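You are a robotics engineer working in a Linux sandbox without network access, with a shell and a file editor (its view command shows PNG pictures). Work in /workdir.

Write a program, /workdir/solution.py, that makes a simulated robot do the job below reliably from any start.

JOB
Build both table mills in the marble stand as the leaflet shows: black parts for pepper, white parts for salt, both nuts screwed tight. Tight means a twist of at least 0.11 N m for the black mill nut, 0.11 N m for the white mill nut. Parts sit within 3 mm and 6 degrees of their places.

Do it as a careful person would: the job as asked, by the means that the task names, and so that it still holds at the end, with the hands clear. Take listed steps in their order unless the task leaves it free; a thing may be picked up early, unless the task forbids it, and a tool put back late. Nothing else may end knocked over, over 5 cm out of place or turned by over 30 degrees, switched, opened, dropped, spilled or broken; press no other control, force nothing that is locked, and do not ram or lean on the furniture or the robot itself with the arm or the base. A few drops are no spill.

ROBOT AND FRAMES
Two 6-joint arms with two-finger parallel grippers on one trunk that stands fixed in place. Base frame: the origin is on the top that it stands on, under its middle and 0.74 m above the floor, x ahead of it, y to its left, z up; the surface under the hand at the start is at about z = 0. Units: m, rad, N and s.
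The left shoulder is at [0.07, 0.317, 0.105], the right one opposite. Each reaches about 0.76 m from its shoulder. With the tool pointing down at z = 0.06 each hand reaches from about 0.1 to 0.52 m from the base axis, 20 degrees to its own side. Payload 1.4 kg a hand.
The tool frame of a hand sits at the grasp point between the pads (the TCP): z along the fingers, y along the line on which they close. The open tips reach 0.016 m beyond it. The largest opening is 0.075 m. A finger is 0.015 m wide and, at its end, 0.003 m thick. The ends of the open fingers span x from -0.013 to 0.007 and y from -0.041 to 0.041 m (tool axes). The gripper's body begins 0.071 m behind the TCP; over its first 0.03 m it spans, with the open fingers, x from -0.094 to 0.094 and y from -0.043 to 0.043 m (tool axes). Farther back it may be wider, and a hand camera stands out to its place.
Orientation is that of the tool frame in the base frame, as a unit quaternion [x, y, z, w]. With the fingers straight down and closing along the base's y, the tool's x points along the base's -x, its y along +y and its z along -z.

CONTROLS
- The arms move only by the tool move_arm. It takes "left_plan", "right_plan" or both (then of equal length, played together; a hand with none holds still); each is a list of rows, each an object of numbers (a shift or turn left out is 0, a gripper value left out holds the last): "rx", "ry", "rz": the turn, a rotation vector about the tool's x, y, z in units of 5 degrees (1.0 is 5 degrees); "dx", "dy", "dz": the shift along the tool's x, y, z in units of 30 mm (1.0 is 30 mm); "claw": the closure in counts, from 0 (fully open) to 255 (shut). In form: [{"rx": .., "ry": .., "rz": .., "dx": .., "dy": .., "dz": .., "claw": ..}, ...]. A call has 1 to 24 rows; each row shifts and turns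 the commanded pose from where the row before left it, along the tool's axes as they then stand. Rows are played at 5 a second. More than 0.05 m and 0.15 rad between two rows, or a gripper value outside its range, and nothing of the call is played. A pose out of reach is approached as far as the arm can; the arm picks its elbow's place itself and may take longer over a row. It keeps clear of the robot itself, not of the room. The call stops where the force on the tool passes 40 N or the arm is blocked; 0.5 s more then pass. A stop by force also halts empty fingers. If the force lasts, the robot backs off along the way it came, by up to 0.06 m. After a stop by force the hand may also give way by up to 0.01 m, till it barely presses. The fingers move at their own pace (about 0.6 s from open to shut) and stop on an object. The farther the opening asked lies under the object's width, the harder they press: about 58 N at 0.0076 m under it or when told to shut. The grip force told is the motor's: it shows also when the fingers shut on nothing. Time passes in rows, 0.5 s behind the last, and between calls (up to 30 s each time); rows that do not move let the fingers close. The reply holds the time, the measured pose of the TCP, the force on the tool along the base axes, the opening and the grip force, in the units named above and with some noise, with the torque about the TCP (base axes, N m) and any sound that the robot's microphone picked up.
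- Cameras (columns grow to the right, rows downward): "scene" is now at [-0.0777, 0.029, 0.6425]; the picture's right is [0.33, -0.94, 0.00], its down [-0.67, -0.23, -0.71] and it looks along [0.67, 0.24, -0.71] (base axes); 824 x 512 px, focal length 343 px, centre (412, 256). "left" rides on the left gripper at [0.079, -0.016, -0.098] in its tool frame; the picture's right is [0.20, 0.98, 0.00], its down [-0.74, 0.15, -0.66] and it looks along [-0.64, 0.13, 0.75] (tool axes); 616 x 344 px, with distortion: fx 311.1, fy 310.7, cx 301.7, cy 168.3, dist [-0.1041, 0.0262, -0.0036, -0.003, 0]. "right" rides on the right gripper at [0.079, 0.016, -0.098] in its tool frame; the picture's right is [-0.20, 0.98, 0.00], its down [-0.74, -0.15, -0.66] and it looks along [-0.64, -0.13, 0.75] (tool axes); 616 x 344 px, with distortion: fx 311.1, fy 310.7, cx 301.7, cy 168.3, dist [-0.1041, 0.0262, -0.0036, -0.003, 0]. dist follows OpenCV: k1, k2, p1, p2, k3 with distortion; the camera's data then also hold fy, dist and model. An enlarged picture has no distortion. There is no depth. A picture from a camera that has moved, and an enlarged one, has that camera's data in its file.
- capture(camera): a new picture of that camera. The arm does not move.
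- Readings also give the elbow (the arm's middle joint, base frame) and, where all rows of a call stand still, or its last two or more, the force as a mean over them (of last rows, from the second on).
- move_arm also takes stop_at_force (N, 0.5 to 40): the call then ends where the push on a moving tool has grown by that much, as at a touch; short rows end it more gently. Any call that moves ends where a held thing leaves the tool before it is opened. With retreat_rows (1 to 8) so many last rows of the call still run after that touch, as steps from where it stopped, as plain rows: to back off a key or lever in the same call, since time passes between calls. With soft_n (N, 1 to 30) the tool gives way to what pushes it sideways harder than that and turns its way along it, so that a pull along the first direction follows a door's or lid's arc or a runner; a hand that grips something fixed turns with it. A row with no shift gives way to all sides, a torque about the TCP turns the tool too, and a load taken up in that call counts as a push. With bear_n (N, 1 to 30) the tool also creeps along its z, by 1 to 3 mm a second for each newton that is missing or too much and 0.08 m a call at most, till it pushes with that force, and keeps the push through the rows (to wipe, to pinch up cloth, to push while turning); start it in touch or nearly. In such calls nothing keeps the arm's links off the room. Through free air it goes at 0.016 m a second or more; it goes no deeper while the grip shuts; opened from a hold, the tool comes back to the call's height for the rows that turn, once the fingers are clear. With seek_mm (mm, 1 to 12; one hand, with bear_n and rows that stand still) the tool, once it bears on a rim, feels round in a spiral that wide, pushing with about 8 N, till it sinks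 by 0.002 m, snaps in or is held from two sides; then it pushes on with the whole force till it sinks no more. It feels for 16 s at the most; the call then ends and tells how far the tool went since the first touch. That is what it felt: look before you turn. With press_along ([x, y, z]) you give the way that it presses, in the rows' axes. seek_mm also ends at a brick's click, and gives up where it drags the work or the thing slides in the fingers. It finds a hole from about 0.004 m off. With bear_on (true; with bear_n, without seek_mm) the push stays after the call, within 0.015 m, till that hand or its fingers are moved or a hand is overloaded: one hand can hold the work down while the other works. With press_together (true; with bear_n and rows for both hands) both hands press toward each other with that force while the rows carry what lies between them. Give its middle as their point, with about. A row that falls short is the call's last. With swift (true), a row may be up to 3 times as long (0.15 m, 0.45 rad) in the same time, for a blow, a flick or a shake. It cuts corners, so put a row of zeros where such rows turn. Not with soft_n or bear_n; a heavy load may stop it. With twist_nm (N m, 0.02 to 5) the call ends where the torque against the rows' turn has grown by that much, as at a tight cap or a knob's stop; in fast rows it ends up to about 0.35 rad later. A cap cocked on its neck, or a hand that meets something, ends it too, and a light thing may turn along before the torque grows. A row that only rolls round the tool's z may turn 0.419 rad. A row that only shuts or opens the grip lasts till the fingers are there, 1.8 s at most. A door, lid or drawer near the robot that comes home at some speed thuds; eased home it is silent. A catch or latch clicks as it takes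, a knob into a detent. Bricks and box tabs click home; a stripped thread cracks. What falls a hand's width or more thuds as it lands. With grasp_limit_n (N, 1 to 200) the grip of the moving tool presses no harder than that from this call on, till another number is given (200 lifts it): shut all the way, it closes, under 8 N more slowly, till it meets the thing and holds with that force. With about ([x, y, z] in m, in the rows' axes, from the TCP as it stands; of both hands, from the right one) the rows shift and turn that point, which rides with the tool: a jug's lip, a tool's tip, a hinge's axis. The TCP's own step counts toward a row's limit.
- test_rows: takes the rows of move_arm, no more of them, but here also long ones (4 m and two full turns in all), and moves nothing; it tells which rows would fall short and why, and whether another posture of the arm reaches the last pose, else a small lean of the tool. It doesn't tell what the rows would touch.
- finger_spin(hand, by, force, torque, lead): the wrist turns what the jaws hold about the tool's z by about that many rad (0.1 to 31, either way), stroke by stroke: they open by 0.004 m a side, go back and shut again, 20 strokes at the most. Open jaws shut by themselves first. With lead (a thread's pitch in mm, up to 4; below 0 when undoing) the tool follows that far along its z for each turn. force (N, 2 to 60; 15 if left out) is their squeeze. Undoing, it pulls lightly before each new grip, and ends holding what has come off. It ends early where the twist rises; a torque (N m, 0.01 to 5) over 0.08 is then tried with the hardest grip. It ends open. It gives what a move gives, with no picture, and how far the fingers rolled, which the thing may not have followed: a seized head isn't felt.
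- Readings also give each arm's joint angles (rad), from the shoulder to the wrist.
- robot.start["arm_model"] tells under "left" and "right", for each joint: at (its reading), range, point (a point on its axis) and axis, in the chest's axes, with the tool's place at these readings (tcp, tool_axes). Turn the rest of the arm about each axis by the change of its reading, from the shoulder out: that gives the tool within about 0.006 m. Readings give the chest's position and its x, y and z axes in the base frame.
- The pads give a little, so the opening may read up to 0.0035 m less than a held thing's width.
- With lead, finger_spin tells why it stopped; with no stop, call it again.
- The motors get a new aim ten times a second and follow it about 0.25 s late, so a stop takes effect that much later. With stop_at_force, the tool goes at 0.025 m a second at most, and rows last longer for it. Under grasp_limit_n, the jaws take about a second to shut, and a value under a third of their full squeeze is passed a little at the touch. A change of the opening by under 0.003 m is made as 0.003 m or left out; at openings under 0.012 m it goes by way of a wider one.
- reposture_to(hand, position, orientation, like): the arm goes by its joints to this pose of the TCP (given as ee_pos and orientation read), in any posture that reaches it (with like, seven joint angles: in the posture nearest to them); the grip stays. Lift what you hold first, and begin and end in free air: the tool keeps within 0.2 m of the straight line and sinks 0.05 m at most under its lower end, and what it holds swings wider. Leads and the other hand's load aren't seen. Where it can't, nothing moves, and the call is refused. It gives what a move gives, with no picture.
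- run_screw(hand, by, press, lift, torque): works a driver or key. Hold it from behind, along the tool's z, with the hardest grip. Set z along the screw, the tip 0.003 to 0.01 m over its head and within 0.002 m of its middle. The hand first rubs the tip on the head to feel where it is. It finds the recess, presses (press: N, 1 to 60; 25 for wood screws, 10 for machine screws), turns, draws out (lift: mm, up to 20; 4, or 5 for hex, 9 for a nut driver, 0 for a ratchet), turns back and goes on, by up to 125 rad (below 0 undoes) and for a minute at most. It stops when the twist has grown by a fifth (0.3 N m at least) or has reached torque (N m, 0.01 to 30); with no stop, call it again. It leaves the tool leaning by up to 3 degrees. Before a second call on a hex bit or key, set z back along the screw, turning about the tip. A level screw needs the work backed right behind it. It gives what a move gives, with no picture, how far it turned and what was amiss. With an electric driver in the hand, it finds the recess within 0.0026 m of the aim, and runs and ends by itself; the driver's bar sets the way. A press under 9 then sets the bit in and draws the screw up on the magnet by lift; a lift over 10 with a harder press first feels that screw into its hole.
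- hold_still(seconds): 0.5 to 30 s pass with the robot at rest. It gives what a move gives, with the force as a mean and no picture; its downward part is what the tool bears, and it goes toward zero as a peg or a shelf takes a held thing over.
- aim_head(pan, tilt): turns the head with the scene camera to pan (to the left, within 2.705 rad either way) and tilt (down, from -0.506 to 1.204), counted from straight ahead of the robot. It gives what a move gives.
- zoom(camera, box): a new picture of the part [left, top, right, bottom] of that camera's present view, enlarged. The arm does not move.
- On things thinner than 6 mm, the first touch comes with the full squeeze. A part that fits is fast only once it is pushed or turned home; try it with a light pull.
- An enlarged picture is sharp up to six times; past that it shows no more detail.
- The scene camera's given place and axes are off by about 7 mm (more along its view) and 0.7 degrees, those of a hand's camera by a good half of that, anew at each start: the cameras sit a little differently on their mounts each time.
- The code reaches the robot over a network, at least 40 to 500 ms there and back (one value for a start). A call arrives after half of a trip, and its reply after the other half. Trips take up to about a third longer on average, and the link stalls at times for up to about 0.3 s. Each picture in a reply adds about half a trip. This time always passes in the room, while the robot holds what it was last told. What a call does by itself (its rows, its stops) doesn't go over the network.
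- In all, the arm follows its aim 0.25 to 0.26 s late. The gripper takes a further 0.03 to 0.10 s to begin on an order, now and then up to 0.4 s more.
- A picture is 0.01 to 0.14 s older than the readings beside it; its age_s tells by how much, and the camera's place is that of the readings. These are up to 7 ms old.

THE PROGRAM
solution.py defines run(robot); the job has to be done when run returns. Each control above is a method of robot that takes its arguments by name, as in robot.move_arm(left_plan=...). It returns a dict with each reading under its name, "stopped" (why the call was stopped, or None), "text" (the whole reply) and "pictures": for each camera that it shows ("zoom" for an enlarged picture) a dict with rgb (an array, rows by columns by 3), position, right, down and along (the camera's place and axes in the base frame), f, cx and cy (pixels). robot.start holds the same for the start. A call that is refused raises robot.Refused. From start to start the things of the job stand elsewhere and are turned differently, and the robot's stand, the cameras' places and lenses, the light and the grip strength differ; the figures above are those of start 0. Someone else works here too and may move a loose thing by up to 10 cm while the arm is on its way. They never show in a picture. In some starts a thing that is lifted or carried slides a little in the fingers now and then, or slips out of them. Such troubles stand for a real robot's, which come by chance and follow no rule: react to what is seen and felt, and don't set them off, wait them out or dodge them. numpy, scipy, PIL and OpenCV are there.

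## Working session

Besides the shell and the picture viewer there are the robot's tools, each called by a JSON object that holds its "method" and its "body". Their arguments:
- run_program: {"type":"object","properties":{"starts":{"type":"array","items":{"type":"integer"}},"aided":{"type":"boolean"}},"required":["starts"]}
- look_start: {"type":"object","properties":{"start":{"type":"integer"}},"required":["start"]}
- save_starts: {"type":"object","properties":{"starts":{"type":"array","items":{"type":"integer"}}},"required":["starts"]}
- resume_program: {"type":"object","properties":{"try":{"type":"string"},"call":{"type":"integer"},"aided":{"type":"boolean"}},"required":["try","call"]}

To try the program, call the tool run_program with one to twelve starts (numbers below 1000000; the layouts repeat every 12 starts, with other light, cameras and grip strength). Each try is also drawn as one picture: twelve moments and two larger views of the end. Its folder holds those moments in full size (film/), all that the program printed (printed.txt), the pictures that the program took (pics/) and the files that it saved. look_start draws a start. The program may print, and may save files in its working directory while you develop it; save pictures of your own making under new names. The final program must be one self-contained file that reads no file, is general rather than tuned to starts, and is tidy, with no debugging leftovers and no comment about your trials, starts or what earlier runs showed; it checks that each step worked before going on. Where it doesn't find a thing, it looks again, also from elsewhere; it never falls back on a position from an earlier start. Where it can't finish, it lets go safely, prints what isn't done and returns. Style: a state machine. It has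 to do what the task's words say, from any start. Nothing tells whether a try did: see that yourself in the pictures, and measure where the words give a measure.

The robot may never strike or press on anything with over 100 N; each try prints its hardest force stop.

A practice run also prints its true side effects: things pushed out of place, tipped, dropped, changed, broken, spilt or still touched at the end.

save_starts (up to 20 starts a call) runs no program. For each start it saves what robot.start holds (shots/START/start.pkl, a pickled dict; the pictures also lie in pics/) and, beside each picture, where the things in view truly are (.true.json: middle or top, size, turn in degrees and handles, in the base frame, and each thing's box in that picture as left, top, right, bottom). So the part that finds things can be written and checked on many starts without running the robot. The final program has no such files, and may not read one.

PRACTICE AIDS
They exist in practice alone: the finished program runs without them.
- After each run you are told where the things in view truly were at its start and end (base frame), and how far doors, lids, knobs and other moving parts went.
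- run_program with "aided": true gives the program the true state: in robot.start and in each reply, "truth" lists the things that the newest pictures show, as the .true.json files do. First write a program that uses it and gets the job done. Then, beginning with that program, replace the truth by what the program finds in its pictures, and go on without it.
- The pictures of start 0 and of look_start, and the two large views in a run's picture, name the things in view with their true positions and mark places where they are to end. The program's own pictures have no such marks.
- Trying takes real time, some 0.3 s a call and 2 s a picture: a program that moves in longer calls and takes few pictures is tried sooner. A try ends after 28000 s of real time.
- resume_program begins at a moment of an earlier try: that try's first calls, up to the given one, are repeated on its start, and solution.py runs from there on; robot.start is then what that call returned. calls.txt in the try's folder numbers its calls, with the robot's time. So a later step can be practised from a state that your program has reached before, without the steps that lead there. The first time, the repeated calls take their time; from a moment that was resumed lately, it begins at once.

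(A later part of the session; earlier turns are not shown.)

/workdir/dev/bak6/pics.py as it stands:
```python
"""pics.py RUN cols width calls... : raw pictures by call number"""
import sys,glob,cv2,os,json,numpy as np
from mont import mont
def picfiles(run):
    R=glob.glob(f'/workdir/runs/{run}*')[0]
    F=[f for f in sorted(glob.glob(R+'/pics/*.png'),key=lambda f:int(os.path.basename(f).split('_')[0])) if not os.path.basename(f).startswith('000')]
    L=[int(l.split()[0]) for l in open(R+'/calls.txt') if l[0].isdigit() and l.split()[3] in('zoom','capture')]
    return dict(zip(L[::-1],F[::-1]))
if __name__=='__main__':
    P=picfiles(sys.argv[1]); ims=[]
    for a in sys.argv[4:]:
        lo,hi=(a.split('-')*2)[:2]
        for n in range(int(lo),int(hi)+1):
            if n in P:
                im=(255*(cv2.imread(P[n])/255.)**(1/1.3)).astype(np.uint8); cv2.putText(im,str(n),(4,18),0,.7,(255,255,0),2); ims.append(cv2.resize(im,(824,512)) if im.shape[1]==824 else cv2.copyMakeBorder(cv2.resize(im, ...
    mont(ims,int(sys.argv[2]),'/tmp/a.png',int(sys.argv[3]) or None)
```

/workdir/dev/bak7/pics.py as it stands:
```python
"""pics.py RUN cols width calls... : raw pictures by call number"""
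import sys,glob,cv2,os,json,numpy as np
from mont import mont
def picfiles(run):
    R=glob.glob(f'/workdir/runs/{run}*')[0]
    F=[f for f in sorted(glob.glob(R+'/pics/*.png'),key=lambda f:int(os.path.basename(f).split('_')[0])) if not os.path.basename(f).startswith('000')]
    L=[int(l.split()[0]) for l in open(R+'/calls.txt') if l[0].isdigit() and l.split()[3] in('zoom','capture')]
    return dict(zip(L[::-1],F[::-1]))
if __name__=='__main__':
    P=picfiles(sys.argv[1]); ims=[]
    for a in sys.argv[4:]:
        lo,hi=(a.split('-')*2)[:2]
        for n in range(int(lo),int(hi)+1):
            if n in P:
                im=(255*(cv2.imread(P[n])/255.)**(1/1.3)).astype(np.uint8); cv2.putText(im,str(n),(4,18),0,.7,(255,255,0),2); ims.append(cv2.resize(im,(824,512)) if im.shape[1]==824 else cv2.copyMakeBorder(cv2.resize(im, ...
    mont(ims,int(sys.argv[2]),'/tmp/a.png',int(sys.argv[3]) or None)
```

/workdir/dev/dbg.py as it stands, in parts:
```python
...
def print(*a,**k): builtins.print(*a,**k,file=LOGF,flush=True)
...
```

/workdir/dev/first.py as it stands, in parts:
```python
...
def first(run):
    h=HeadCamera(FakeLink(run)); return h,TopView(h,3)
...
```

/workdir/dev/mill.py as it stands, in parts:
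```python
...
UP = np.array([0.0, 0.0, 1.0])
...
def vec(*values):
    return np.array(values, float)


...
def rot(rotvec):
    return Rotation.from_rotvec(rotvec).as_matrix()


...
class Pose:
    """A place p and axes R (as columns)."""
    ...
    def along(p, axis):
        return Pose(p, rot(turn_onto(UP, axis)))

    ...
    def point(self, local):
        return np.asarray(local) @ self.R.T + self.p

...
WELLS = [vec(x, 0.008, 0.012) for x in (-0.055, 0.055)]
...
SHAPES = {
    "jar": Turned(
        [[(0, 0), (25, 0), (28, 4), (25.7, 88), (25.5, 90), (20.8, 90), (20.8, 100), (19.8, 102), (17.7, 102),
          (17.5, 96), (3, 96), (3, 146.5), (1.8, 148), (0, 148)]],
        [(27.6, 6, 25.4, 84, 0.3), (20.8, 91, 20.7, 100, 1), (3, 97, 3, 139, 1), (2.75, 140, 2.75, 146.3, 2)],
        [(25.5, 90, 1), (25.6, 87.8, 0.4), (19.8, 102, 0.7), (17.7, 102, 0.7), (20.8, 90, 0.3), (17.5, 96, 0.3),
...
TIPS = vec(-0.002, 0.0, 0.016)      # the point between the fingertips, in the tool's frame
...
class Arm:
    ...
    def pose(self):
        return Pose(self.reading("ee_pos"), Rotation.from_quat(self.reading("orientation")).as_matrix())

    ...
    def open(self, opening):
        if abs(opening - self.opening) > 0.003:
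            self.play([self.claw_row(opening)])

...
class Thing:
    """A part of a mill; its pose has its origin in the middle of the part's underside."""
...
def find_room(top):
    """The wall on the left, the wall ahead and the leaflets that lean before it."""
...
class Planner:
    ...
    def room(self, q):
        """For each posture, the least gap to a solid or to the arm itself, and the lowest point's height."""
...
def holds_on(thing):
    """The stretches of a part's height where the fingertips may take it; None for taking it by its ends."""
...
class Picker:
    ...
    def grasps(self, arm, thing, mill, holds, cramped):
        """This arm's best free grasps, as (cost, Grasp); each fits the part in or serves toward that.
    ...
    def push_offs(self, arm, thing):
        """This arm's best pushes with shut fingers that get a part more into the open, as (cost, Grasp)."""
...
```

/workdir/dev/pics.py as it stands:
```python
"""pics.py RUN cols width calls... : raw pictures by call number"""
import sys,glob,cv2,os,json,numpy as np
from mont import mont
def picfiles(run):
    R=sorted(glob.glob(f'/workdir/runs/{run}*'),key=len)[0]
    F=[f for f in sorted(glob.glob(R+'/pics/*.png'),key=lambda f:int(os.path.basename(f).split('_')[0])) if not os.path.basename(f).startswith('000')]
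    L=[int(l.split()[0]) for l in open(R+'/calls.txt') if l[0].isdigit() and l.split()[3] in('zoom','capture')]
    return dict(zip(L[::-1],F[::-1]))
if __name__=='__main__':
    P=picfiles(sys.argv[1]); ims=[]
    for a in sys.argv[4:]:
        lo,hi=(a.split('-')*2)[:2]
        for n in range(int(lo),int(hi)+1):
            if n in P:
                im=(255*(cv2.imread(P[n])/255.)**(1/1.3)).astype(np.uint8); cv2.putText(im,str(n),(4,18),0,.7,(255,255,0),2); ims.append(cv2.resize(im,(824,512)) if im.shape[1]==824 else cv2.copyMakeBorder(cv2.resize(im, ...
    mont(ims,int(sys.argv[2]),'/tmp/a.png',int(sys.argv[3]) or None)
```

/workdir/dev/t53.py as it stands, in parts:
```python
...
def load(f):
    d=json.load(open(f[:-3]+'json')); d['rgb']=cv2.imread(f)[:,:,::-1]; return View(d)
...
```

View /tmp/a1.png

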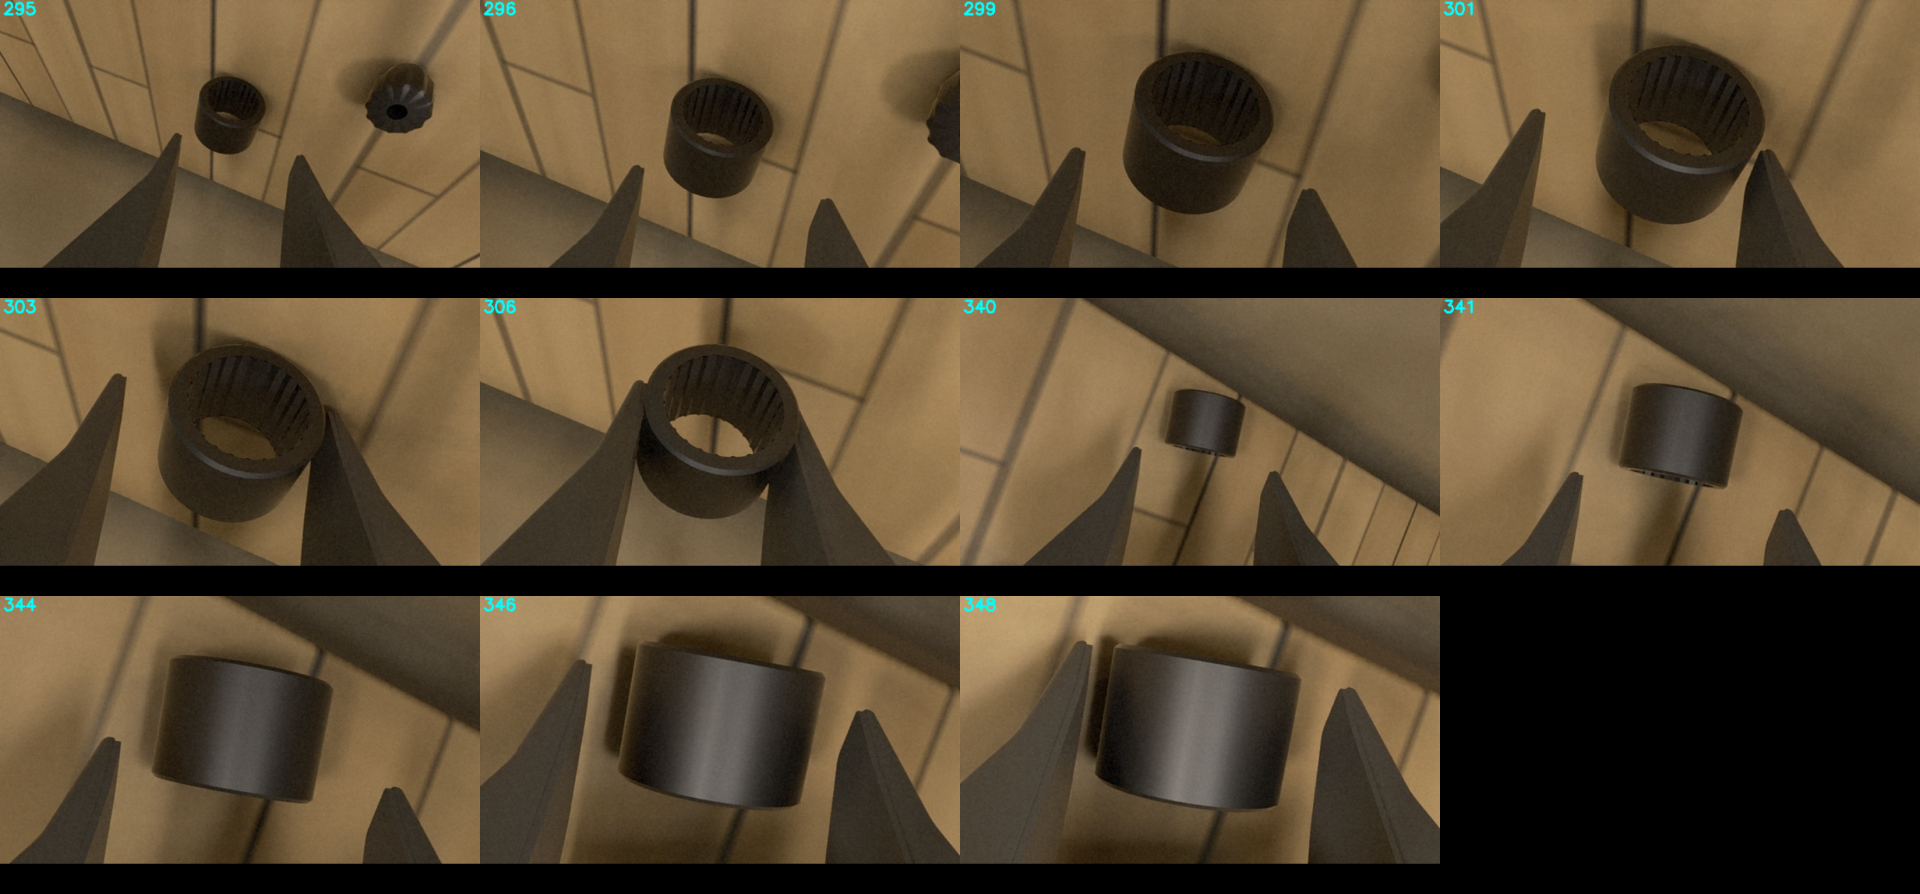

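View /tmp/a2.png

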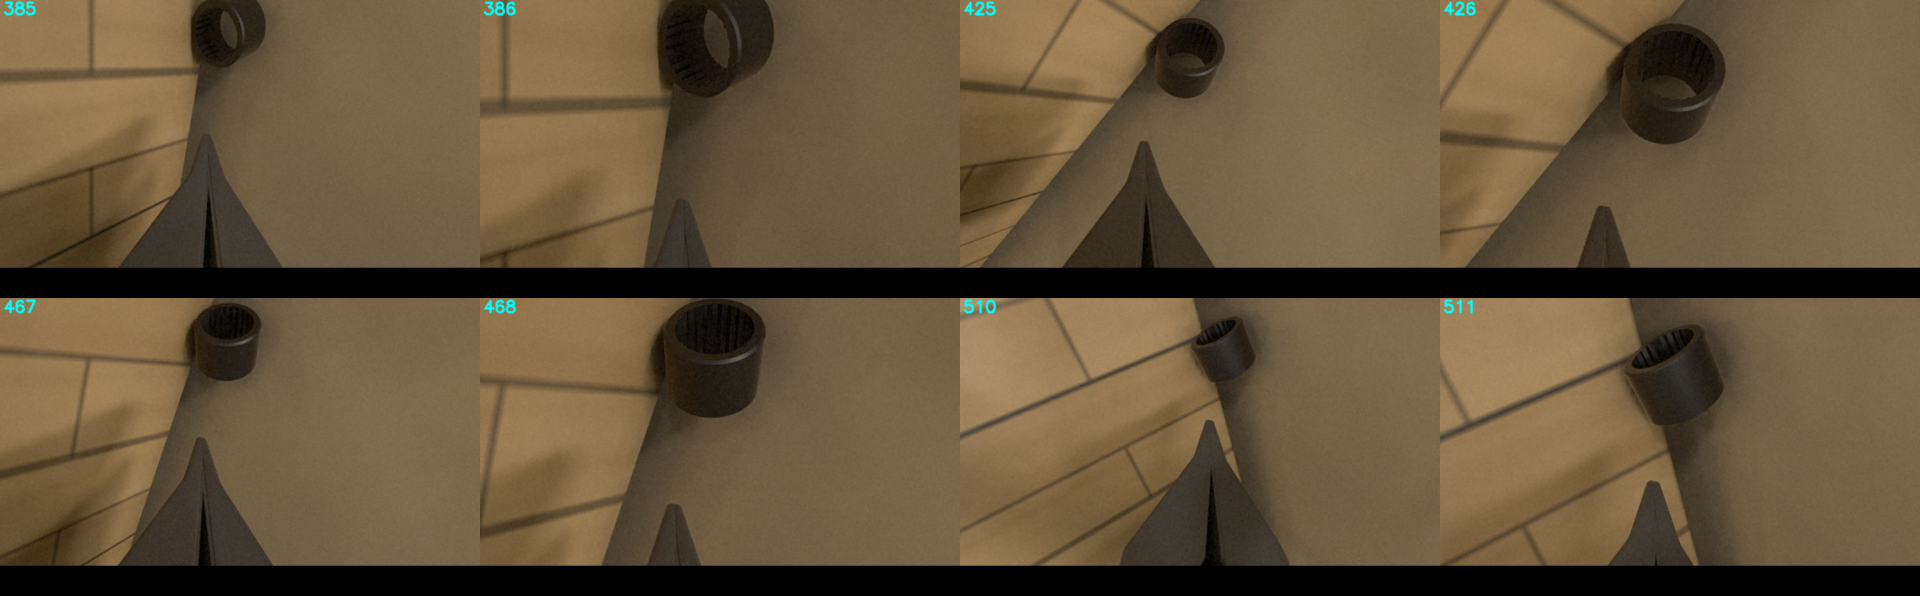

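```bash
cd /workdir/dev; cat p6_plan.py; sed -n 1,118p p3_arm.py
```

```text
# ---------------------------------------------------------------------------------- planning

PARK = vec(0.0, -0.5, 1.1, 0.97, 0.0, 0.0)      # out of the head camera's sight of the table
TURNS = np.arange(-np.pi, np.pi, np.pi / 18)


def filling(shape):
    """Small balls (x, y, z, radius) just under a part's skin."""
    return np.array([(*point, 3) for r, low, high in shape.drums
                     for z in np.linspace(low + 3, high - 3, int((high - low) / 25) + 2)
                     for point in circle(0, 0, z, r - 3)[:40:5 if r > 7 else 40]]) * MM


class Planner:
    """Judges an arm's postures against solids, and finds ways among them."""

    MARGIN = 0.012

    def __init__(self, arm, solids, opening, chance):
        self.arm, self.chain, self.solids, self.chance = arm, arm.chain, solids, chance
        self.carried = self.chain.hand_balls(opening)
        self.carried[:, 3] += np.minimum(0.06 * norm(self.carried[:, :3] - TIPS), 0.01)
        if arm.load:
            load = filling(arm.load.shape)
            self.carried = np.vstack([self.carried, np.c_[arm.grip.point(load[:, :3]), load[:, 3]]])

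    def room(self, q):
        """For each posture, the least gap to a solid or to the arm itself, and the lowest point's height."""
        centres, radii = self.chain.balls(q, self.carried)
        hand, shoulder = slice(len(self.carried) + 2), centres[..., -1:, :]
        off, upper_arm = centres[..., hand, :] - shoulder, unit(centres[..., -2:-1, :] - shoulder)
        along = np.clip(np.sum(off * upper_arm, axis=-1), 0, Chain.UPPER)
        own = np.minimum(norm(off) - 0.045, norm(off - along[..., None] * upper_arm) - 0.03) - radii[hand]
        gaps = np.minimum(clearance(self.solids, centres[..., :-2, :], radii[:-2]), own.min(axis=-1))
        return gaps, (centres[..., 2] - radii).min(axis=-1)

    def judge(self, p, R, floor=0.0):
        """Takes rows of tool poses. Gives their postures and, by row, the least slack and room."""
        q, slack = self.chain.solve(p, np.broadcast_to(R, p.shape + (3,)))
        slack = slack.min(axis=1)
        room = np.full(len(p), -1.0)
        if (slack > 0.04).any():
            gaps, lowest = self.room(q[slack > 0.04])
            room[slack > 0.04] = np.where(lowest.min(axis=1) > floor - 0.004, gaps.min(axis=1), -1.0)
        return q, slack, room

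    @staticmethod
    def discomfort(slack, room):
        tight = np.maximum(vec(0.03, 0.012, 0.002) - room[:, None], 0) @ vec(12, 70, 300)
        return tight + 3 * np.maximum(0.25 - slack, 0)

    def hiding(self, postures, points, eye):
        """For each posture, the share of these points that the arm hides from the eye."""
        centres, radii = self.chain.balls(postures, self.carried)
        return np.array([Balls.cover(row, radii, points, eye).mean() for row in centres])

    def near(self, q):
        """Postures above and behind this one."""
        p, R = self.chain.links(q)[:2]
        shifts = np.array([way * length for way in (UP, -R[:, 2]) for length in (0.03, 0.07, 0.12)])
        moved, slack = self.chain.solve(p + shifts, np.broadcast_to(R, (len(shifts), 3, 3)))
        raised = [q + vec(0, -back, fold, 0, 0, 0) for back in (0.2, 0.45, 0.8) for fold in (0.0, 0.6 * back)]
        return list(moved[slack > 0]) + raised + [vec(q[0], -0.3, 1.3, 1.2, 0, 0)]

    def passable(self, a, b, ends, margin):
        """Whether the even move from a to b keeps the margin; near the `ends` of the way, less will do."""
        count = int(max(norm(self.chain.links(a)[0] - self.chain.links(b)[0]) / 0.01, np.abs(b - a).max() / 0.03)) + 2
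        q = np.linspace(a, b, count)
        p, out = self.chain.links(q)[0], self.chain.outreach(q)
        needed = np.min([gap - 0.002 + 0.25 * norm(p - place) for place, gap in ends], axis=0)
        steady = out.min() > min(0.04, self.chain.outreach(self.arm.posture) - 0.002)
        return steady and np.all(np.minimum(*self.room(q)) > np.minimum(needed, margin))

    def route(self, goal):
        """The shortest free way from the arm's posture to this one, over a growing set of stops."""
        stops = [self.arm.posture, goal]
        ends = [(self.chain.links(q)[0], min(gaps[0] for gaps in self.room(q[None]))) for q in stops]
        stops += [np.clip(q, Chain.LOW + 0.05, Chain.HIGH - 0.05) for end in stops for q in self.near(end)]
        for margin in self.MARGIN * vec(1.5, 1.0, 0.7, 0.4):
            q = np.array(stops)
            q = q[(np.minimum(*self.room(q)) > margin / 2) | (np.arange(len(q)) < 2)]
            p = self.chain.links(q)[0]
            lengths, free = cdist(p, p) + 0.1 * cdist(q, q) + 0.03, set()
            while (before := shortest_path(lengths, indices=1, return_predecessors=True)[1])[0] >= 0:
                way = [0]
                while way[-1] != 1:
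                    way.append(before[way[-1]])
                for i, j in zip(way, way[1:]):
                    if (i, j) not in free and not self.passable(q[i], q[j], ends, margin):
                        lengths[i, j] = lengths[j, i] = 0.0
                        break
                    free.add((i, j))
                else:
                    return q[way]
            more = q[self.chance.integers(len(q), size=16)] + self.chance.normal(0, 0.25, (16, 6))
            stops += list(np.clip(more, Chain.LOW + 0.05, Chain.HIGH - 0.05))
        raise Trouble(f"there is no free way for the {self.arm.name} arm")

    def vantage(self, points, screens, lookalikes, leans, partner, shunned):
        """A posture from which the hand's camera sees these points well, or None.

        It is out of line with the places of `lookalikes`. It looks across, and keeps clear of, the sight of an eye at
        `partner`, and stays away from the `shunned` places.
        """
        camera = self.arm.camera
        yaw, lean, distance = grid(TURNS + self.chance.uniform(0, 0.17), leans, (0.21, 0.25, 0.3, 0.36, 0.44))
        R = pointing(yaw, lean)
        sight = R @ camera.sight
        eyes = points.mean(axis=0) - distance[:, None] * sight
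        q, slack, room = self.judge((eyes - R @ camera.place)[:, None], R[:, None], floor=0.03)
        good = (room > 0.02) & (slack > 0.1)
        if not good.any():
            return None
        q, slack, room, sight, eyes, distance = (array[good] for array in (q[:, 0], slack, room, sight, eyes, distance))
        across = unit((points.mean(axis=0) - partner) * vec(1, 1, 0))
        cost = 4 * np.mean([any_hides(screens, eyes, point) for point in points], axis=0)
        cost += 3 * self.hiding(q, points, partner) + 2 * (sight @ across) ** 2
        cost += 2.5 * distance + 10 * (0.04 - room) + np.maximum(0.3 - slack, 0)
        cost += sum(2 * np.exp(-(wrap(bearing(place - eyes) - bearing(sight)) / 0.08) ** 2) for place in lookalikes)
        cost += sum(2 * np.exp(-(norm(eyes - eye) / 0.08) ** 2) for eye in shunned)
        return q[np.argmin(cost)]


class Crew:
    """The arms and the head camera, with what they know of the table."""

    def __init__(self, robot):
        self.link = Link(robot)
        self.left, self.right = self.arms = Arm(self.link, "left", 1), Arm(self.link, "right", -1)
        self.world, self.head, self.chance = World(), None, np.random.default_rng(0)

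    def planner(self, arm, opening=None, without=()):
        other = self.right if arm is self.left else self.left
        solids = self.world.solids(without) + [other.body()]
        return Planner(arm, solids, arm.opening if opening is None else opening, self.chance)

    def travel(self, arm, posture):
        arm.sweep(self.planner(arm).route(posture))
        goal = Pose(*arm.chain.links(posture)[:2])
        if norm(arm.pose.p - goal.p) > 0.03:
            raise Trouble(f"the {arm.name} arm did not get to where it was sent")
        arm.check_load()

    def park(self, arm):
        if np.abs(arm.posture - PARK).max() > 0.15:
            self.travel(arm, PARK)

    def wake(self):
        """Parks both arms, by a way that only draws them up and in, and trues all cameras."""
        for arm in self.arms:
            start = arm.posture
            raised = start - vec(0, 0.5, 0, 0, 0, 0)
            arm.sweep([start, raised, np.r_[PARK[0], raised[1:]]])
            arm.camera.true_up()
            arm.sweep([arm.posture, PARK])
            arm.camera.true_up()
        self.head = HeadCamera(self.link)


# ---------------------------------------------------------------------------------- the robot

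TIPS = vec(-0.002, 0.0, 0.016)      # the point between the fingertips, in the tool's frame
WIDEST = 0.075


def pointing(yaw, lean, side=0.0):
    """Tool axes that point down, lean by `lean` toward the bearing `yaw` and by `side` to its left; also for arrays."""
    yaw, lean, side = np.broadcast_arrays(yaw, lean, side)
    turns = Rotation.from_euler("yxz", np.c_[-lean.ravel(), side.ravel(), yaw.ravel()]).as_matrix()
    return (turns * vec(-1, 1, -1)).reshape(yaw.shape + (3, 3))


def tips_at(point, R):
    return Pose(point - R @ TIPS, R)


class Chain:
    """An arm's kinematics, for arrays of postures: azimuth, shoulder, elbow, pitch, yaw and roll."""

    UPPER, FORE, FORE_BEND, WRIST = 0.264, 0.2522, 0.2402, 0.074
    TOOL = vec(0.044, 0.0, 0.1663)
    LOW = vec(-2.5, -1.536, 0.25, -1.536, -1.536, -2.06)
    HIGH = vec(2.5, 2.06, 3.054, 1.536, 1.536, 2.06)

    def __init__(self, side, shift=0.0):
        self.side, self.base = side, vec(0.06, 0.3 * side, 0.0) + shift

    def links(self, q):
        """The tool's place and axes, the joints' places and the direction of the yaw joint."""
        q = np.moveaxis(np.asarray(q), -1, 0)[..., None]
        ahead = np.cos(q[0]) * vec(1, 0, 0) + np.sin(q[0]) * vec(0, 1, 0)

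        def tilted(angle):
            return ahead * np.sin(angle) + UP * np.cos(angle)

        shoulder = self.base + 0.02 * ahead + 0.105 * UP
        elbow = shoulder + self.UPPER * tilted(q[1])
        knuckle = elbow + self.FORE * tilted(q[1] + q[2] - self.FORE_BEND)
        link, pin = tilted(q[1] + q[2] + q[3]), tilted(q[1] + q[2] + q[3] - np.pi / 2)
        wrist = knuckle + self.WRIST * link
        z = link * np.cos(q[4]) + np.cross(UP, ahead) * np.sin(q[4])
        x = -pin * np.cos(q[5]) - np.cross(z, pin) * np.sin(q[5])
        R = np.stack([x, np.cross(z, x), z], axis=-1)
        return wrist + R @ self.TOOL, R, (shoulder, elbow, knuckle, wrist), pin

    def outreach(self, q):
        """How far the wrist is ahead of the arm's upright axis; near that axis the arm swings wildly."""
        wrist = self.links(q)[2][-1] - self.base
        return wrist[..., 0] * np.cos(q[..., 0]) + wrist[..., 1] * np.sin(q[..., 0])

    def solve(self, p, R):
        """The postures for these tool poses, and how far (rad) each lies inside the arm's limits."""
        wrist = p - R @ self.TOOL - self.base
        azimuth, out = bearing(wrist), norm(wrist[..., :2])
        ahead = unit(wrist * vec(1, 1, 0))
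        x, z = R[..., 0], R[..., 2]
        tilt = np.arctan2(np.sum(z * ahead, axis=-1), z[..., 2]) % (2 * np.pi)
        yaw = np.arcsin(np.clip(np.sum(z * np.cross(UP, ahead), axis=-1), -1, 1))
        pin = UP * np.sin(tilt)[..., None] - ahead * np.cos(tilt)[..., None]
        roll = np.arctan2(-np.sum(x * np.cross(z, pin), axis=-1), -np.sum(x * pin, axis=-1))
        u, v = out - 0.02 - self.WRIST * np.sin(tilt), wrist[..., 2] - 0.105 - self.WRIST * np.cos(tilt)
        cosine = (u * u + v * v - self.UPPER ** 2 - self.FORE ** 2) / (2 * self.UPPER * self.FORE)
        bend = np.arccos(np.clip(cosine, -1, 1))
        shoulder = np.arctan2(u, v) - np.arctan2(self.FORE * np.sin(bend), self.UPPER + self.FORE * np.cos(bend))
        elbow = bend + self.FORE_BEND
        q = np.stack([azimuth, shoulder, elbow, tilt - shoulder - elbow, yaw, roll], axis=-1)
        return q, np.minimum(np.minimum(q - self.LOW, self.HIGH - q).min(axis=-1), 4 * (out - 0.05))

    def hand_balls(self, opening):
        """Balls (x, y, z, radius) in the tool's frame that fill the hand; the first 16 are the fingers' ends."""
        finger = [(0, 2, 12, 5), (2, 4, 1, 7), (-12, 3, 0, 8), (0, 7, -15, 10), (-18, 6, -15, 10), (-33, 4, -17, 8),
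                  (-4, 13, -35, 15), (-28, 11, -35, 14), (-52, 8, -38, 12), (-4, 15, -55, 17), (-30, 14, -55, 17),
                  (-56, 10, -55, 16), (-81, 6, -57, 14)]
        balls = [(x, side * (opening / MM / 2 + y), z, r) for x, y, z, r in finger for side in (-1, 1)]
        balls += [(x, y, -72, 18) for x in (-80, -55, -30, -4) for y in (-30, 0, 30)]
        balls += [(-44, 0, z, 31) for z in (-100, -130, -160)]
        balls += [(28, 0, -90, 15), (55, -8 * self.side, -95, 15), (86, -18 * self.side, -106, 22)]
        return np.array(balls) * MM

    def balls(self, q, carried):
        """Centres and radii of balls that fill the arm: those `carried` in the tool's frame, then the links'."""
        p, R, (shoulder, elbow, knuckle, wrist), pin = self.links(q)
        links = [(wrist + 0.04 * pin, 0.037), (wrist + 0.072 * pin, 0.037), (knuckle, 0.048), (elbow, 0.055)]
        links += [(elbow + (knuckle - elbow) * t, 0.048) for t in (0.25, 0.5, 0.75)]
        links += [(shoulder + (elbow - shoulder) * t, 0.042) for t in (0.75, 0.5, 0.25)] + [(shoulder, 0.055)]
        centres = np.concatenate([p[..., None, :] + carried[:, :3] @ np.swapaxes(R, -1, -2),
                                  np.stack([centre for centre, _ in links], axis=-2)], axis=-2)
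        return centres, np.r_[carried[:, 3], [radius for _, radius in links]]


class Link:
    """The calls to the robot, and its latest readings."""

    def __init__(self, robot):
        self.robot, self.readings = robot, dict(robot.start)

    def call(self, control, **arguments):
        try:
            reply = getattr(self.robot, control)(**arguments)
        except self.robot.Refused as refusal:
            raise Trouble(f"{control} was refused: {refusal}") from None
        self.readings.update(reply)
        return reply


class Camera:
    """Takes enlarged pictures of chosen spots. `error` is where, by its given place, it sees the base frame."""

    def __init__(self, link, name):
        self.link, self.name, self.error = link, name, ORIGIN
        self.whole = View(link.call("capture", camera=name)["pictures"][name])

    def nominal(self, points):
        """Where these points would have to be for the first picture to show them as the next one will."""
        return self.error.point(points)
```

```bash
cd /workdir/dev; cat dbg.py; cat first.py; cat rs.sh; cat stub.py
```

```text
"""dev hooks: prints states, fits and truth; saves overlays."""
import time, pickle, numpy as np, cv2, mill, traceback, os
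from mill import *
np.set_printoptions(precision=1,suppress=True,linewidth=190)
import builtins
LOGF=open('log.txt','w')
def print(*a,**k): builtins.print(*a,**k,file=LOGF,flush=True)
mill.print=print
REF=[]; T={}; LINK=[None]; NC=[0]; PIC=[0]; OPT=dict(overlay=True,pkl=False,verbose=True)
NAME={'peppercorn jar':('jar','black'),'rock salt jar':('jar','white')}
def kc(o):
    n=o['name'].split()
    if o['name'] in NAME: return NAME[o['name']]
    if n[-1] in STEPS and 'thumb' not in n: return n[-1],'steel' if n[-1] in STEEL else n[0]
_call=Link.call
def call(self,control,**a):
    LINK[0]=self; NC[0]+=1
    if NC[0]>OPT.get('cap',1e9): raise RuntimeError('cap')
    r=_call(self,control,**a)
    if control=='test_rows': T['why']=r['text']
    if control in('zoom','capture'):
        T['last']=r.get('truth')
        if 'all' in T: T['all'].update({(o['name'],tuple(np.round(o['centre'],2))):o for o in r.get('truth') or []})
    elif control!='test_rows' and any(w in r.get('text','') for w in('reach','meet','thud','crack','click')):
        print('   !',NC[0],[l for l in r['text'].split('\n') if any(w in l for w in('reach','meet','thud','crack','click'))])
    if control=='move_arm' and r.get('stopped') and OPT['verbose']:
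        h='left' if 'left_plan' in a else 'right'
        print('      stop',NC[0],r['stopped'][11:].replace('(left hand)','')[:34],np.array(r[h+'_wrist_force']))
    return r
Link.call=call
def now(): return f"[{NC[0]} t{LINK[0].readings.get('time',0):.0f} cpu{time.process_time():.0f}]" if LINK[0] else '[]'
def draw(view,fits,txt):
    if not OPT['overlay']: return
    im=(255*(view.rgb[:,:,::-1]/255.)**(1/1.4)).astype(np.uint8).copy()
    for k,f in enumerate(fits):
        if f is None: continue
        for u in view.project(f.edges(f.pose)[0]):
            x,y=int(round(u[0])),int(round(u[1]))
            if 0<=x<im.shape[1]-1 and 0<=y<im.shape[0]-1: im[y:y+2,x:x+2]=[(0,255,0),(255,0,255),(0,255,255)][k%3]
    cv2.putText(im,f'{NC[0]} {txt}',(4,14),0,.5,(255,255,0)); os.makedirs('ov',exist_ok=True); cv2.imwrite(f'ov/{NC[0]:04d}_{PIC[0]}.jpg',im,[cv2.IMWRITE_JPEG_QUALITY,88]); PIC[0]+=1
    if OPT['pkl']: pickle.dump(dict(rgb=view.rgb.astype(np.uint8),eye=view.eye,axes=view.axes,f=view.f,centre=view.centre,truth=T.get('last'),poses=[f and (f.guess.p,f.guess.R,f.pose.p,f.pose.R) for f in fits],txt=txt),open(f'ov/{NC[0]:04d}_{PIC[0]-1}.pkl','wb'))
def wrap_method(cls,name):
    def deco(f):
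        old=getattr(cls,name)
        def new(self,*a,**k): return f(old,self,*a,**k)
        new.__name__=name; setattr(cls,name,new)
    return deco
for st in 'wake survey choose search pick deliver fit_in check regrip screw inspect recover give_up'.split():
    @wrap_method(Job,st)
    def _(old,self,st=st):
        if st not in('choose','fit_in','check'): print(now(),st.upper(),*( [(g:=self.grasp).arm.name,g.thing,g.thing.middle*1000,'lying' if g.thing.lying else '' if g.thing.upright else 'upside', 'lean',round(np.arcsin(-g.pose.R[2,0]),2),'side',round(np.arcsin(g.pose.R[2,1]),2),'open',round(g.opening,3),'hold',round(g.thing.pose.local(g.pose.point(TIPS))[2],3)] if st=='pick' else []))
        r=old(self)
        if st in('survey','search'):
            w=self.world
            print('    stand',w.stand.p[:2]*1000,np.degrees(bearing(w.stand.R[:,0])).round(),'lack',less(w.wanted(),w.loose),'clutter',len(w.clutter),' '.join(f"{t.kind[:2]}{t.colour[0]}{t.score:.2f}{'' if t.upright else 'L' if t.lying else 'U'}" for t in w.loose))
        return r
def true_rel(g):
    L=T.get('last')
    if not L: return None
    jars=[o for o in L if kc(o)==('jar',g.mill.colour)]
    parts=[o for o in L if kc(o) and kc(o)[0]==g.kind]
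    if g.kind=='jar':
        st=[o for o in L if o['name']=='marble mill stand']
        if not st or not jars: return None
        S=Pose(at_height(st[0]['centre'],0),rot(UP*np.radians(st[0]['yaw'])))
        W=min((S.point(w*vec(1,s,1)) for w in WELLS for s in(1,-1)),key=lambda w:norm(w-g.mill.well))
        return np.r_[(np.array(jars[0]['centre'])-W-UP*.074)*1000,jars[0]['tilt']]
    if not jars or not parts: return None
    j=np.array(jars[0]['centre']); o=min(parts,key=lambda o:norm(np.array(o['centre'])-j-UP*.08))
    return np.r_[(np.array(o['centre'])-j+UP*(.074-g.part.height/2))*1000,o['tilt'],jars[0]['tilt']]
@wrap_method(Gauge,'find_mill')
def _(old,self,camera,expected):
    r=old(self,camera,expected)
    if r is None: print('      no mill in',camera.name,NC[0])
    return r
def log(self,camera,base,part):
    hand=self.__dict__.pop('hand',None)
    if base: draw(base.view,[base,part and (part if part.view is base.view else None)] if hand is None else [base,part,hand],f'{camera.name} {self.kind} {base.score:.2f} {part.score if part else 0:.2f}')
    self.txt=getattr(self,'txt','')
    if base and part:
        p=base.pose.inverse()*part.pose
        self.txt+=f' {camera.name[0]}{p.on_axis(self.part.height/2)*1000-UP*self.part.height*500}{base.score:.2f}/{part.score:.2f}'
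        if hand: self.txt+=f' h{hand.score:.2f}{(base.pose.local(part.guess.on_axis(self.part.height/2))-UP*self.part.height/2)*1000}'
    elif base: self.txt+=f' {camera.name[0]} nopart'
    t=true_rel(self)
    if t is not None: self.tr=t
Gauge.log=log
@wrap_method(Gauge,'read')
def _(old,self,resting=None):
    self.txt=''; self.tr=None; e=self.expected() if resting is None else None
    p=old(self,resting)
    if e: self.txt+=f' e{e.on_axis(self.part.height/2)*1000-UP*self.part.height*500}'
    if OPT['verbose']: print('     ',NC[0],'G',p.on_axis(self.part.height/2)*1000-UP*self.part.height*500,f'{np.degrees(angle_between(p.axis,UP)):.1f}','true',self.tr,self.txt)
    return p
@wrap_method(Picker,'recognise')
def _(old,self,arm,thing):
    try: return old(self,arm,thing)
    finally:
        F=self.fits
        draw(F[0][1].view,[F[0][1]],f'recog {F[0][0]} {F[0][1].score:.2f}')
        print('    recog',NC[0],' '.join(f"{k}{f.pose.axis[2]:+.1f}:{f.score:.2f}/{f.evidence:.2f}" for k,f in F[:4]),'pale',round(F[0][1].paleness(),2),'det',round(F[0][1].detail().mean(),2),'off',(F[0][1].pose.on_axis(F[0][1].shape.height/2)-thing.middle)*1000)
@wrap_method(Picker,'look')
def _(old,self,arm,shape,guess,*a,**k):
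    f=old(self,arm,shape,guess,*a,**k); draw(f.view,[f],f'look {f.score:.2f}')
    if OPT['verbose']: print('      look',NC[0],f'{f.score:.2f} d{f.detail().mean():.1f}',arm.pose.local(f.pose.p)*1000)
    return f
@wrap_method(Arm,'review_grip')
def _(old,self,*a):
    g=self.grip; f=old(self,*a)
    if f: draw(f.view,[f],f'grip {f.score:.2f}')
    if OPT['verbose'] and (not a or not f or norm(g.p-self.grip.p)>.0015): print('      grip',NC[0],g.p*1000,'->',self.grip.p*1000,self.grip.axis,'w',self.opening,f and round(f.score,2))
    return f
def relyaw():
    L=T.get('last') or []; N=[o for o in L if kc(o) and kc(o)[0]=='nut' and o['centre'][2]>.1]
    return [(o['name'][0],(o['yaw']-j['yaw'])%360,j['yaw']) for o in N for j in L if kc(j)==('jar',kc(o)[1])]
Fitter.report=lambda self,h,firm,stopped: print('    stroke',NC[0],round(h*1000,2),round(firm),stopped,round(getattr(self,'turned',0),2),self.arm.reading('wrist_force'),self.arm.reading('wrist_torque').tolist(),relyaw())
@wrap_method(Scout,'search')
def _(old,self):
    n=len(self.blind); t=time.process_time(); r=old(self); print('    search',NC[0],r,n,'->',len(self.blind),[str(t) for t in self.world.loose[-2:]],round(time.process_time()-t,1)); return r
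# ---- snapshots for resume
@wrap_method(Job,'choose')
def _(old,self):
    L=self.crew.link; r,L.robot=L.robot,None; rd=L.readings; L.readings={k:v for k,v in rd.items() if k not in('pictures','arm_model')}
    g,self.scout.last_glance=self.scout.last_glance,None
    os.makedirs('snap',exist_ok=True)
    ft,self.scout.first_tones=self.scout.first_tones,None
    if not os.path.exists('snap/first.npy') and ft is not None: np.save('snap/first.npy',ft.astype(np.float16))
    if OPT.get('snap') and 'wake' not in self.__dict__: pickle.dump(self,open(f'snap/{NC[0]}.pkl','wb'))
    L.robot=r; L.readings=rd; self.scout.last_glance=g; self.scout.first_tones=ft
    return old(self)
def resume(robot,run,n,state='choose'):
    import glob
    job=pickle.load(open(glob.glob(f'/workdir/runs/{run}*/snap/{n}.pkl')[0],'rb')); job.crew.link.robot=robot; NC[0]=n; LINK[0]=job.crew.link
    F=glob.glob(f'/workdir/runs/{run}*/snap/first.npy'); job.scout.first_tones=np.load(F[0]).astype(np.float32) if F else None
    job.scout.unchanged=lambda: (job.scout.__dict__.pop('unchanged'),setattr(job.scout,'last_glance',job.scout.glance()),True)[2]
    job.wake=getattr(job,state); Job.run(job)
@wrap_method(Aim,'note')
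def _(old,self,spot,play,passed):
    old(self,spot,play,passed); print('      peck',NC[0],'ok' if passed else 'MISS',spot[:2]*1000,'play',round(play*1000,2),'next',self.best(play)[:2]*1000)
@wrap_method(Picker,'shove')
def _(old,self,thing):
    print('    shove',thing.thing,thing.stroke*1000); return old(self,thing)
@wrap_method(Arm,'reaches')
def _(old,self,poses):
    r=old(self,poses)
    if not r:
        REF.append(self.name[0])
        if OPT.get('why'): pickle.dump((self.name,self.opening,[(p.p,p.R) for p in poses],T['why']),open('refused.pkl','ab'))
    elif OPT.get('why'): pickle.dump((self.name,self.opening,[(p.p,p.R) for p in poses],None),open('refused.pkl','ab'))
    if not r: pass
    elif REF: print('    refused',NC[0],''.join(REF)); REF.clear()
    return r
@wrap_method(Fitter,'watch')
def _(old,self,gauge):
    old(self,gauge)
    if len(gauge.vantages)!=1: print('    watch',NC[0],[c.name for c in gauge.cameras],len(gauge.vantages))
@wrap_method(HandCamera,'with_bearings')
def _(old,self,*a):
    c=old(self,*a); print('    bearings',NC[0],self.name,np.degrees(rotvec_of(c.error.R))); return c


# ---- fault injection: OPT['drop']={kind:probability}; drops the load somewhere along the carry
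RNG=np.random.default_rng(); DROPS={}
@wrap_method(Arm,'sweep')
def _(old,self,postures):
    t=self.load
    if t is None or RNG.random()>=OPT.get('drop',{}).get(t.kind,0) or DROPS.get(t.kind,0)>=OPT.get('most',{}).get(t.kind,2) or (OPT.get('only_to_mill') and not T.get('to_mill')): return old(self,postures)
    DROPS[t.kind]=DROPS.get(t.kind,0)+1
    rows=[]; self.play=lambda r: rows.extend(r); old(self,postures); del self.play
    n=max(1,int(len(rows)*RNG.uniform(*OPT.get('share',(.1,1.0))))); rows=rows[:n]
    k=max(0,n-3); rows[k]=dict(rows[k],**self.claw_row(min(self.opening+.012,.075)))
    try: self.play(rows)
    except Trouble: pass
    print('  INJECT',NC[0],t,'row',n,'at',self.pose.p*1000); self.link.call('hold_still',seconds=1.0); self.play([self.claw_row(0)])
    raise Trouble('injected: the held thing left the tool')
@wrap_method(Fitter,'approach')
def _(old,self,*a):
    T['to_mill']=True
    try: return old(self,*a)
    finally: T['to_mill']=False
@wrap_method(Survey,'run_on_changes')
def _(old,self,*a):
    n=len(self.things); old(self,*a); print('    changes',NC[0],[(str(t),round(float(t.score),2),t.middle*1000,t.pose.axis) for t in self.things[n:]])
@wrap_method(Scout,'survey')
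def _(old,self):
    T['all']={}; old(self)
    odd=[o for o in T['all'].values() if kc(o) and o['centre'][2]<.08 and not any((t.kind,t.colour)==kc(o) and norm(t.middle-o['centre'])<.02 and abs(np.degrees(np.arccos(np.clip(t.pose.axis[2],-1,1)))-o['tilt'])%180<30 for t in self.world.loose)]
    if odd: print('    UNMATCHED',[(o['name'],np.array(o['centre'])*1000,o['tilt']) for o in odd])
    T.pop('all')

@wrap_method(Job,'pick')
def _(old,self):
    if self.grasp.thing.kind==OPT.get('until'): raise RuntimeError('until')
    return old(self)

def fresh(robot,n,stand,counts):
    """a new Job in the middle of a try: stand=(x,y,yaw deg), counts = parts in (black, white)"""
    NC[0]=n; job=Job(robot); w=job.world
    w.stand=Pose((stand[0],stand[1],0),rot(UP*np.radians(stand[2])))
    for m,well,c in zip(w.mills,WELLS,counts):
        m.well=w.stand.point(well)
        for k in STEPS[:c]: m.add(k)
        m.checked=True; m.tight=c==6
    for a in job.crew.arms: a.open(WIDEST); a.camera.true_up()
    job.crew.head=HeadCamera(job.crew.link); job.scout.lost_at=vec(*OPT.get('lost',(.15,.39)),0)
    job.crew.wake=lambda: job.crew.__dict__.pop('wake')
    job.run()
"""first survey of any try, from its pictures"""
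import glob,json,os,cv2,numpy as np,mill
from mill import *
from pics import picfiles
class FakeLink:
    def __init__(o,run,n=12):
        o.P=picfiles(run); o.n=n
    def call(o,control,**a):
        if control=='aim_head': return {}
        f=o.P[o.n]; o.n+=1
        d=json.load(open(f[:-3]+'json')); d['rgb']=cv2.imread(f)[...,::-1].copy()
        return {'pictures':{'zoom':d,'scene':d}}
def first(run):
    h=HeadCamera(FakeLink(run)); return h,TopView(h,3)
def runs():
    return [os.path.basename(r) for k in ('036','039','042','046') for r in sorted(glob.glob(f'/workdir/runs/{k}_start*'),key=lambda r:int(r.split('start')[1]))]
#!/bin/sh
# rs.sh RUN N [extra OPT] : writes a resume stub
cat > /workdir/solution.py <<F
import sys; sys.path.insert(0,'/workdir/dev')
import mill, dbg, traceback
dbg.OPT.update(pkl=True,snap=True,cap=$2+${4:-700},$3)
def run(robot):
    try: dbg.resume(robot,'$1',$2)
    except Exception as e: dbg.print(traceback.format_exc()); print(repr(e))
    finally: dbg.print(dbg.now(),'END')
F
import sys; sys.path.insert(0,'/workdir/dev')
import mill, dbg, traceback
dbg.OPT.update(pkl=True,snap=True,cap=2200)
def run(robot):
    try: mill.run(robot)
    except Exception as e: dbg.print(traceback.format_exc()); print(repr(e))
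    finally: dbg.print(dbg.now(),'END')
```

```bash
cd /workdir/dev; ls t7*.py t6*.py; grep -l "push_offs" t*.py; sed -n 1,60p $(grep -l "push_offs" t*.py | tail -1); cat p1_base.py | sed -n 1,130p
```

```text
t6.py
t60.py
t61.py
t62.py
t63.py
t64.py
t65.py
t66.py
t67.py
t68.py
t69.py
t7.py
t70.py
t71.py
t72.py
t73.py
t74.py
t75.py
t35.py
t41.py
t42.py
t56.py
t58.py
"""offers for parts lying against the left plate; readings off by dx"""
import pickle,numpy as np,mill,time,sys
from mill import *
np.set_printoptions(precision=3,suppress=True,linewidth=170)
j=pickle.load(open(f'/workdir/runs/044_start107/snap/{sys.argv[1]}.pkl','rb')); w=j.world
old=[t for t in w.loose if t.kind=='ring'][0]; w.loose.remove(old); w.clutter=[]; arm=j.crew.left
w.loose=[t for t in w.loose if norm(t.middle-(.1,.25,0))>.12]
for kind in sys.argv[2].split(','):
  S=SHAPES[kind]
  for dx in (0,-.006):
    out=[]
    for y in (.21,.24,.27,.3,.33,.36,.39):
        t=Thing(kind,'white',Pose.along(vec(.094+S.radius,y-S.height/2,S.radius),vec(0,1,0))); w.loose.append(t)
        t.sightings[arm]=t.pose.shifted(vec(dx,0,.003))
        best=lambda G,o: max([round(float(Planner(arm,World.KEEP_OUT,g.opening,None).room(arm.chain.solve(np.array([g.goal().p+(g.stroke if g.stroke is not None else 0)*s for s in (0,.25,.5)]),np.broadcast_to(g.goal().R,(3,3,3)))[0])[0].min()*1000)) for c,g in G],default=-99)
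        G=[o for h in holds_on(t) for cr in (0,1) for o in j.picker.grasps(arm,t,w.mills[1],h,bool(cr))]; P=j.picker.push_offs(arm,t)
        out.append(f'{y}: g{len(G)}/{best(G,0)} p{len(P)}/{best(P,0)}'); w.loose.remove(t)
    print(kind,dx,' | '.join(out),flush=True)
"""Builds a pepper mill and a salt mill in their marble stand.

The left hand assembles. The right hand fetches what the left cannot reach and lends its camera
for a view from the side. Lengths are in m and angles in rad, unless a name or a note says mm.
"""
import contextlib
import copy
import itertools
import re

import cv2
import numpy as np
from scipy import ndimage
from scipy.linalg import block_diag
from scipy.sparse.csgraph import shortest_path
from scipy.spatial import ConvexHull, QhullError
from scipy.spatial.distance import cdist
from scipy.spatial.transform import Rotation

MM = 0.001
UP = np.array([0.0, 0.0, 1.0])


class Trouble(Exception):
    """A step did not work; the state machine decides what is tried next."""


UNRECKONABLE = (ValueError, IndexError, QhullError, cv2.error)      # a picture left nothing to reckon with


# ---------------------------------------------------------------------------------- geometry

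def vec(*values):
    return np.array(values, float)


def norm(v):
    return np.sqrt(np.einsum("...i,...i", v, v))


def unit(v):
    return v / np.maximum(norm(v), 1e-12)[..., None]


def wrap(angle):
    return (angle + np.pi) % (2 * np.pi) - np.pi


def level(angle):
    """The level direction with this bearing."""
    return vec(np.cos(angle), np.sin(angle), 0.0)


def bearing(v):
    return np.arctan2(v[..., 1], v[..., 0])


def at_height(point, z):
    return vec(point[0], point[1], z)


def grid(*ranges):
    return [values.ravel() for values in np.meshgrid(*ranges, indexing="ij")]


def rot(rotvec):
    return Rotation.from_rotvec(rotvec).as_matrix()


def rotvec_of(matrix):
    return Rotation.from_matrix(matrix).as_rotvec()


def angle_between(a, b):
    return np.arctan2(norm(np.cross(a, b)), np.sum(a * b, axis=-1))


def turn_onto(a, b):
    """The shortest turn that takes direction a to direction b, as a rotation vector."""
    axis = np.cross(a, b)
    if norm(axis) < 1e-9:
        axis = np.cross(a, vec(0.6, 0.8, 0.0))
    return unit(axis) * angle_between(a, b)


def lopsided(way, along, across):
    """An ellipsoid, as a matrix, that reaches `along` this way and `across` all others."""
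    return across * np.eye(3) + (along - across) * np.outer(unit(way), unit(way))


class Pose:
    """A place p and axes R (as columns)."""

    def __init__(self, p, R=None):
        self.p = np.array(p, float)
        self.R = np.eye(3) if R is None else np.array(R, float)

    @staticmethod
    def along(p, axis):
        return Pose(p, rot(turn_onto(UP, axis)))

    @property
    def axis(self):
        return self.R[:, 2]

    def point(self, local):
        return np.asarray(local) @ self.R.T + self.p

    def local(self, points):
        return (np.asarray(points) - self.p) @ self.R

    def on_axis(self, height):
        return self.p + self.axis * height

    def __mul__(self, other):
        return Pose(self.point(other.p), self.R @ other.R)

    def inverse(self):
        return Pose(-self.p @ self.R, self.R.T)

    def shifted(self, shift):
        return Pose(self.p + shift, self.R)

    def turned(self, rotvec, about):
        R = rot(rotvec)
        return Pose(about + R @ (self.p - about), R @ self.R)


ORIGIN = Pose(np.zeros(3))
```

```bash
cd /workdir/dev; cat > t76.py <<'E'
"""offers for parts against the left wall"""
import pickle,numpy as np,mill,time,sys,glob
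from mill import *
from first import first
np.set_printoptions(precision=3,suppress=True,linewidth=170)
h,top=first('049_start117'); room=find_room(top)
print('wall',room[0][0].corners[:,1].min(), [r[0].corners[:,0].min() for r in room[1:]])
j=pickle.load(open(sorted(glob.glob('/workdir/runs/048_start114/snap/*.pkl'))[-1],'rb')); w=j.world
w.room=room; w.clutter=[]; w.loose=[]; w.board=None
w.stand=Pose((.33,.273,0),rot(UP*np.radians(-87)))
for m,well in zip(w.mills,WELLS): m.well=w.stand.point(well)
arm=j.crew.left; wall=room[0][0].corners[:,1].min()
for y in (.583,wall-.017,wall-.012,wall-.022):
    S=SHAPES['ring']
    t=Thing('ring','black',Pose.along(vec(.254-S.height/2,y,S.radius),vec(1,0,0))); w.loose=[t]
    G=[(c,g,h,cr) for h in holds_on(t) for cr in (0,1) for c,g in j.picker.grasps(arm,t,w.mills[1],h,bool(cr))]; P=j.picker.push_offs(arm,t)
    print(y,len(G),len(P))
    for c,g,h,cr in sorted(G,key=lambda x:x[0])[:3]: print('  g',round(c,2),h,cr,g.pose.R[:,2],g.pose.R[:,0])
    for c,g in P[:5]: print('  p',round(c,2),'tip',(g.pose.point(TIPS)-t.middle),'z',g.pose.R[:,2],'x',g.pose.R[:,0],g.stroke)
E
python t76.py
```

```text
wall 0.5800000000000001 [np.float64(0.6625), np.float64(0.47992500000000005), np.float64(0.48434499999999997)]
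0.583 0 0
0.5630000000000001 0 30
  p 3.02 tip [ 0.033  0.002 -0.011] z [-0.122  0.518 -0.847] x [-0.722  0.539  0.434] [-0.054 -0.01   0.   ]
  p 3.04 tip [ 0.033  0.002 -0.011] z [-0.249  0.506 -0.826] x [-0.827  0.333  0.454] [-0.054 -0.01   0.   ]
  p 3.08 tip [-0.032  0.003 -0.011] z [ 0.335  0.557 -0.76 ] x [-0.941  0.164 -0.295] [ 0.054 -0.01   0.   ]
  p 3.09 tip [ 0.033  0.003 -0.011] z [-0.046  0.526 -0.849] x [-0.813  0.475  0.338] [-0.054 -0.01   0.   ]
  p 3.1 tip [-0.032  0.004 -0.011] z [ 0.454  0.492 -0.743] x [-0.89   0.297 -0.347] [ 0.054 -0.01   0.   ]
0.5680000000000001 0 30
  p 3.46 tip [ 0.024  0.003 -0.011] z [-0.248  0.495 -0.833] x [-0.886  0.231  0.401] [-0.054 -0.01   0.   ]
  p 3.61 tip [ 0.032  0.005 -0.011] z [-0.29   0.56  -0.776] x [-0.906  0.101  0.412] [-0.054 -0.01   0.   ]
  p 3.63 tip [ 0.033  0.006 -0.011] z [ 0.     0.775 -0.632] x [-0.849 -0.334 -0.41 ] [-0.054 -0.01   0.   ]
  p 3.66 tip [ 0.033  0.005 -0.011] z [ 0.039  0.591 -0.806] x [-0.762  0.539  0.359] [-0.054 -0.01   0.   ]
  p 3.67 tip [ 0.032  0.005 -0.011] z [-0.126  0.674 -0.728] x [-0.895  0.24   0.376] [-0.054 -0.01   0.   ]
0.558 0 30
  p 1.19 tip [-0.024  0.008 -0.011] z [ 0.462  0.498 -0.734] x [-0.887  0.256 -0.384] [ 0.052 -0.019  0.   ]
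  p 1.4 tip [-0.025  0.007 -0.011] z [ 0.533  0.517 -0.671] x [-0.837  0.201 -0.51 ] [ 0.08  -0.029  0.   ]
  p 1.44 tip [-0.026  0.01  -0.011] z [ 0.55   0.458 -0.699] x [-0.819  0.462 -0.341] [ 0.074 -0.043  0.   ]
  p 1.49 tip [-0.024  0.002 -0.011] z [ 0.584  0.457 -0.671] x [-0.812  0.336 -0.478] [ 0.054 -0.01   0.   ]
  p 1.5 tip [-0.026  0.01  -0.011] z [ 0.456  0.582 -0.673] x [-0.886  0.37  -0.28 ] [ 0.074 -0.043  0.   ]
```

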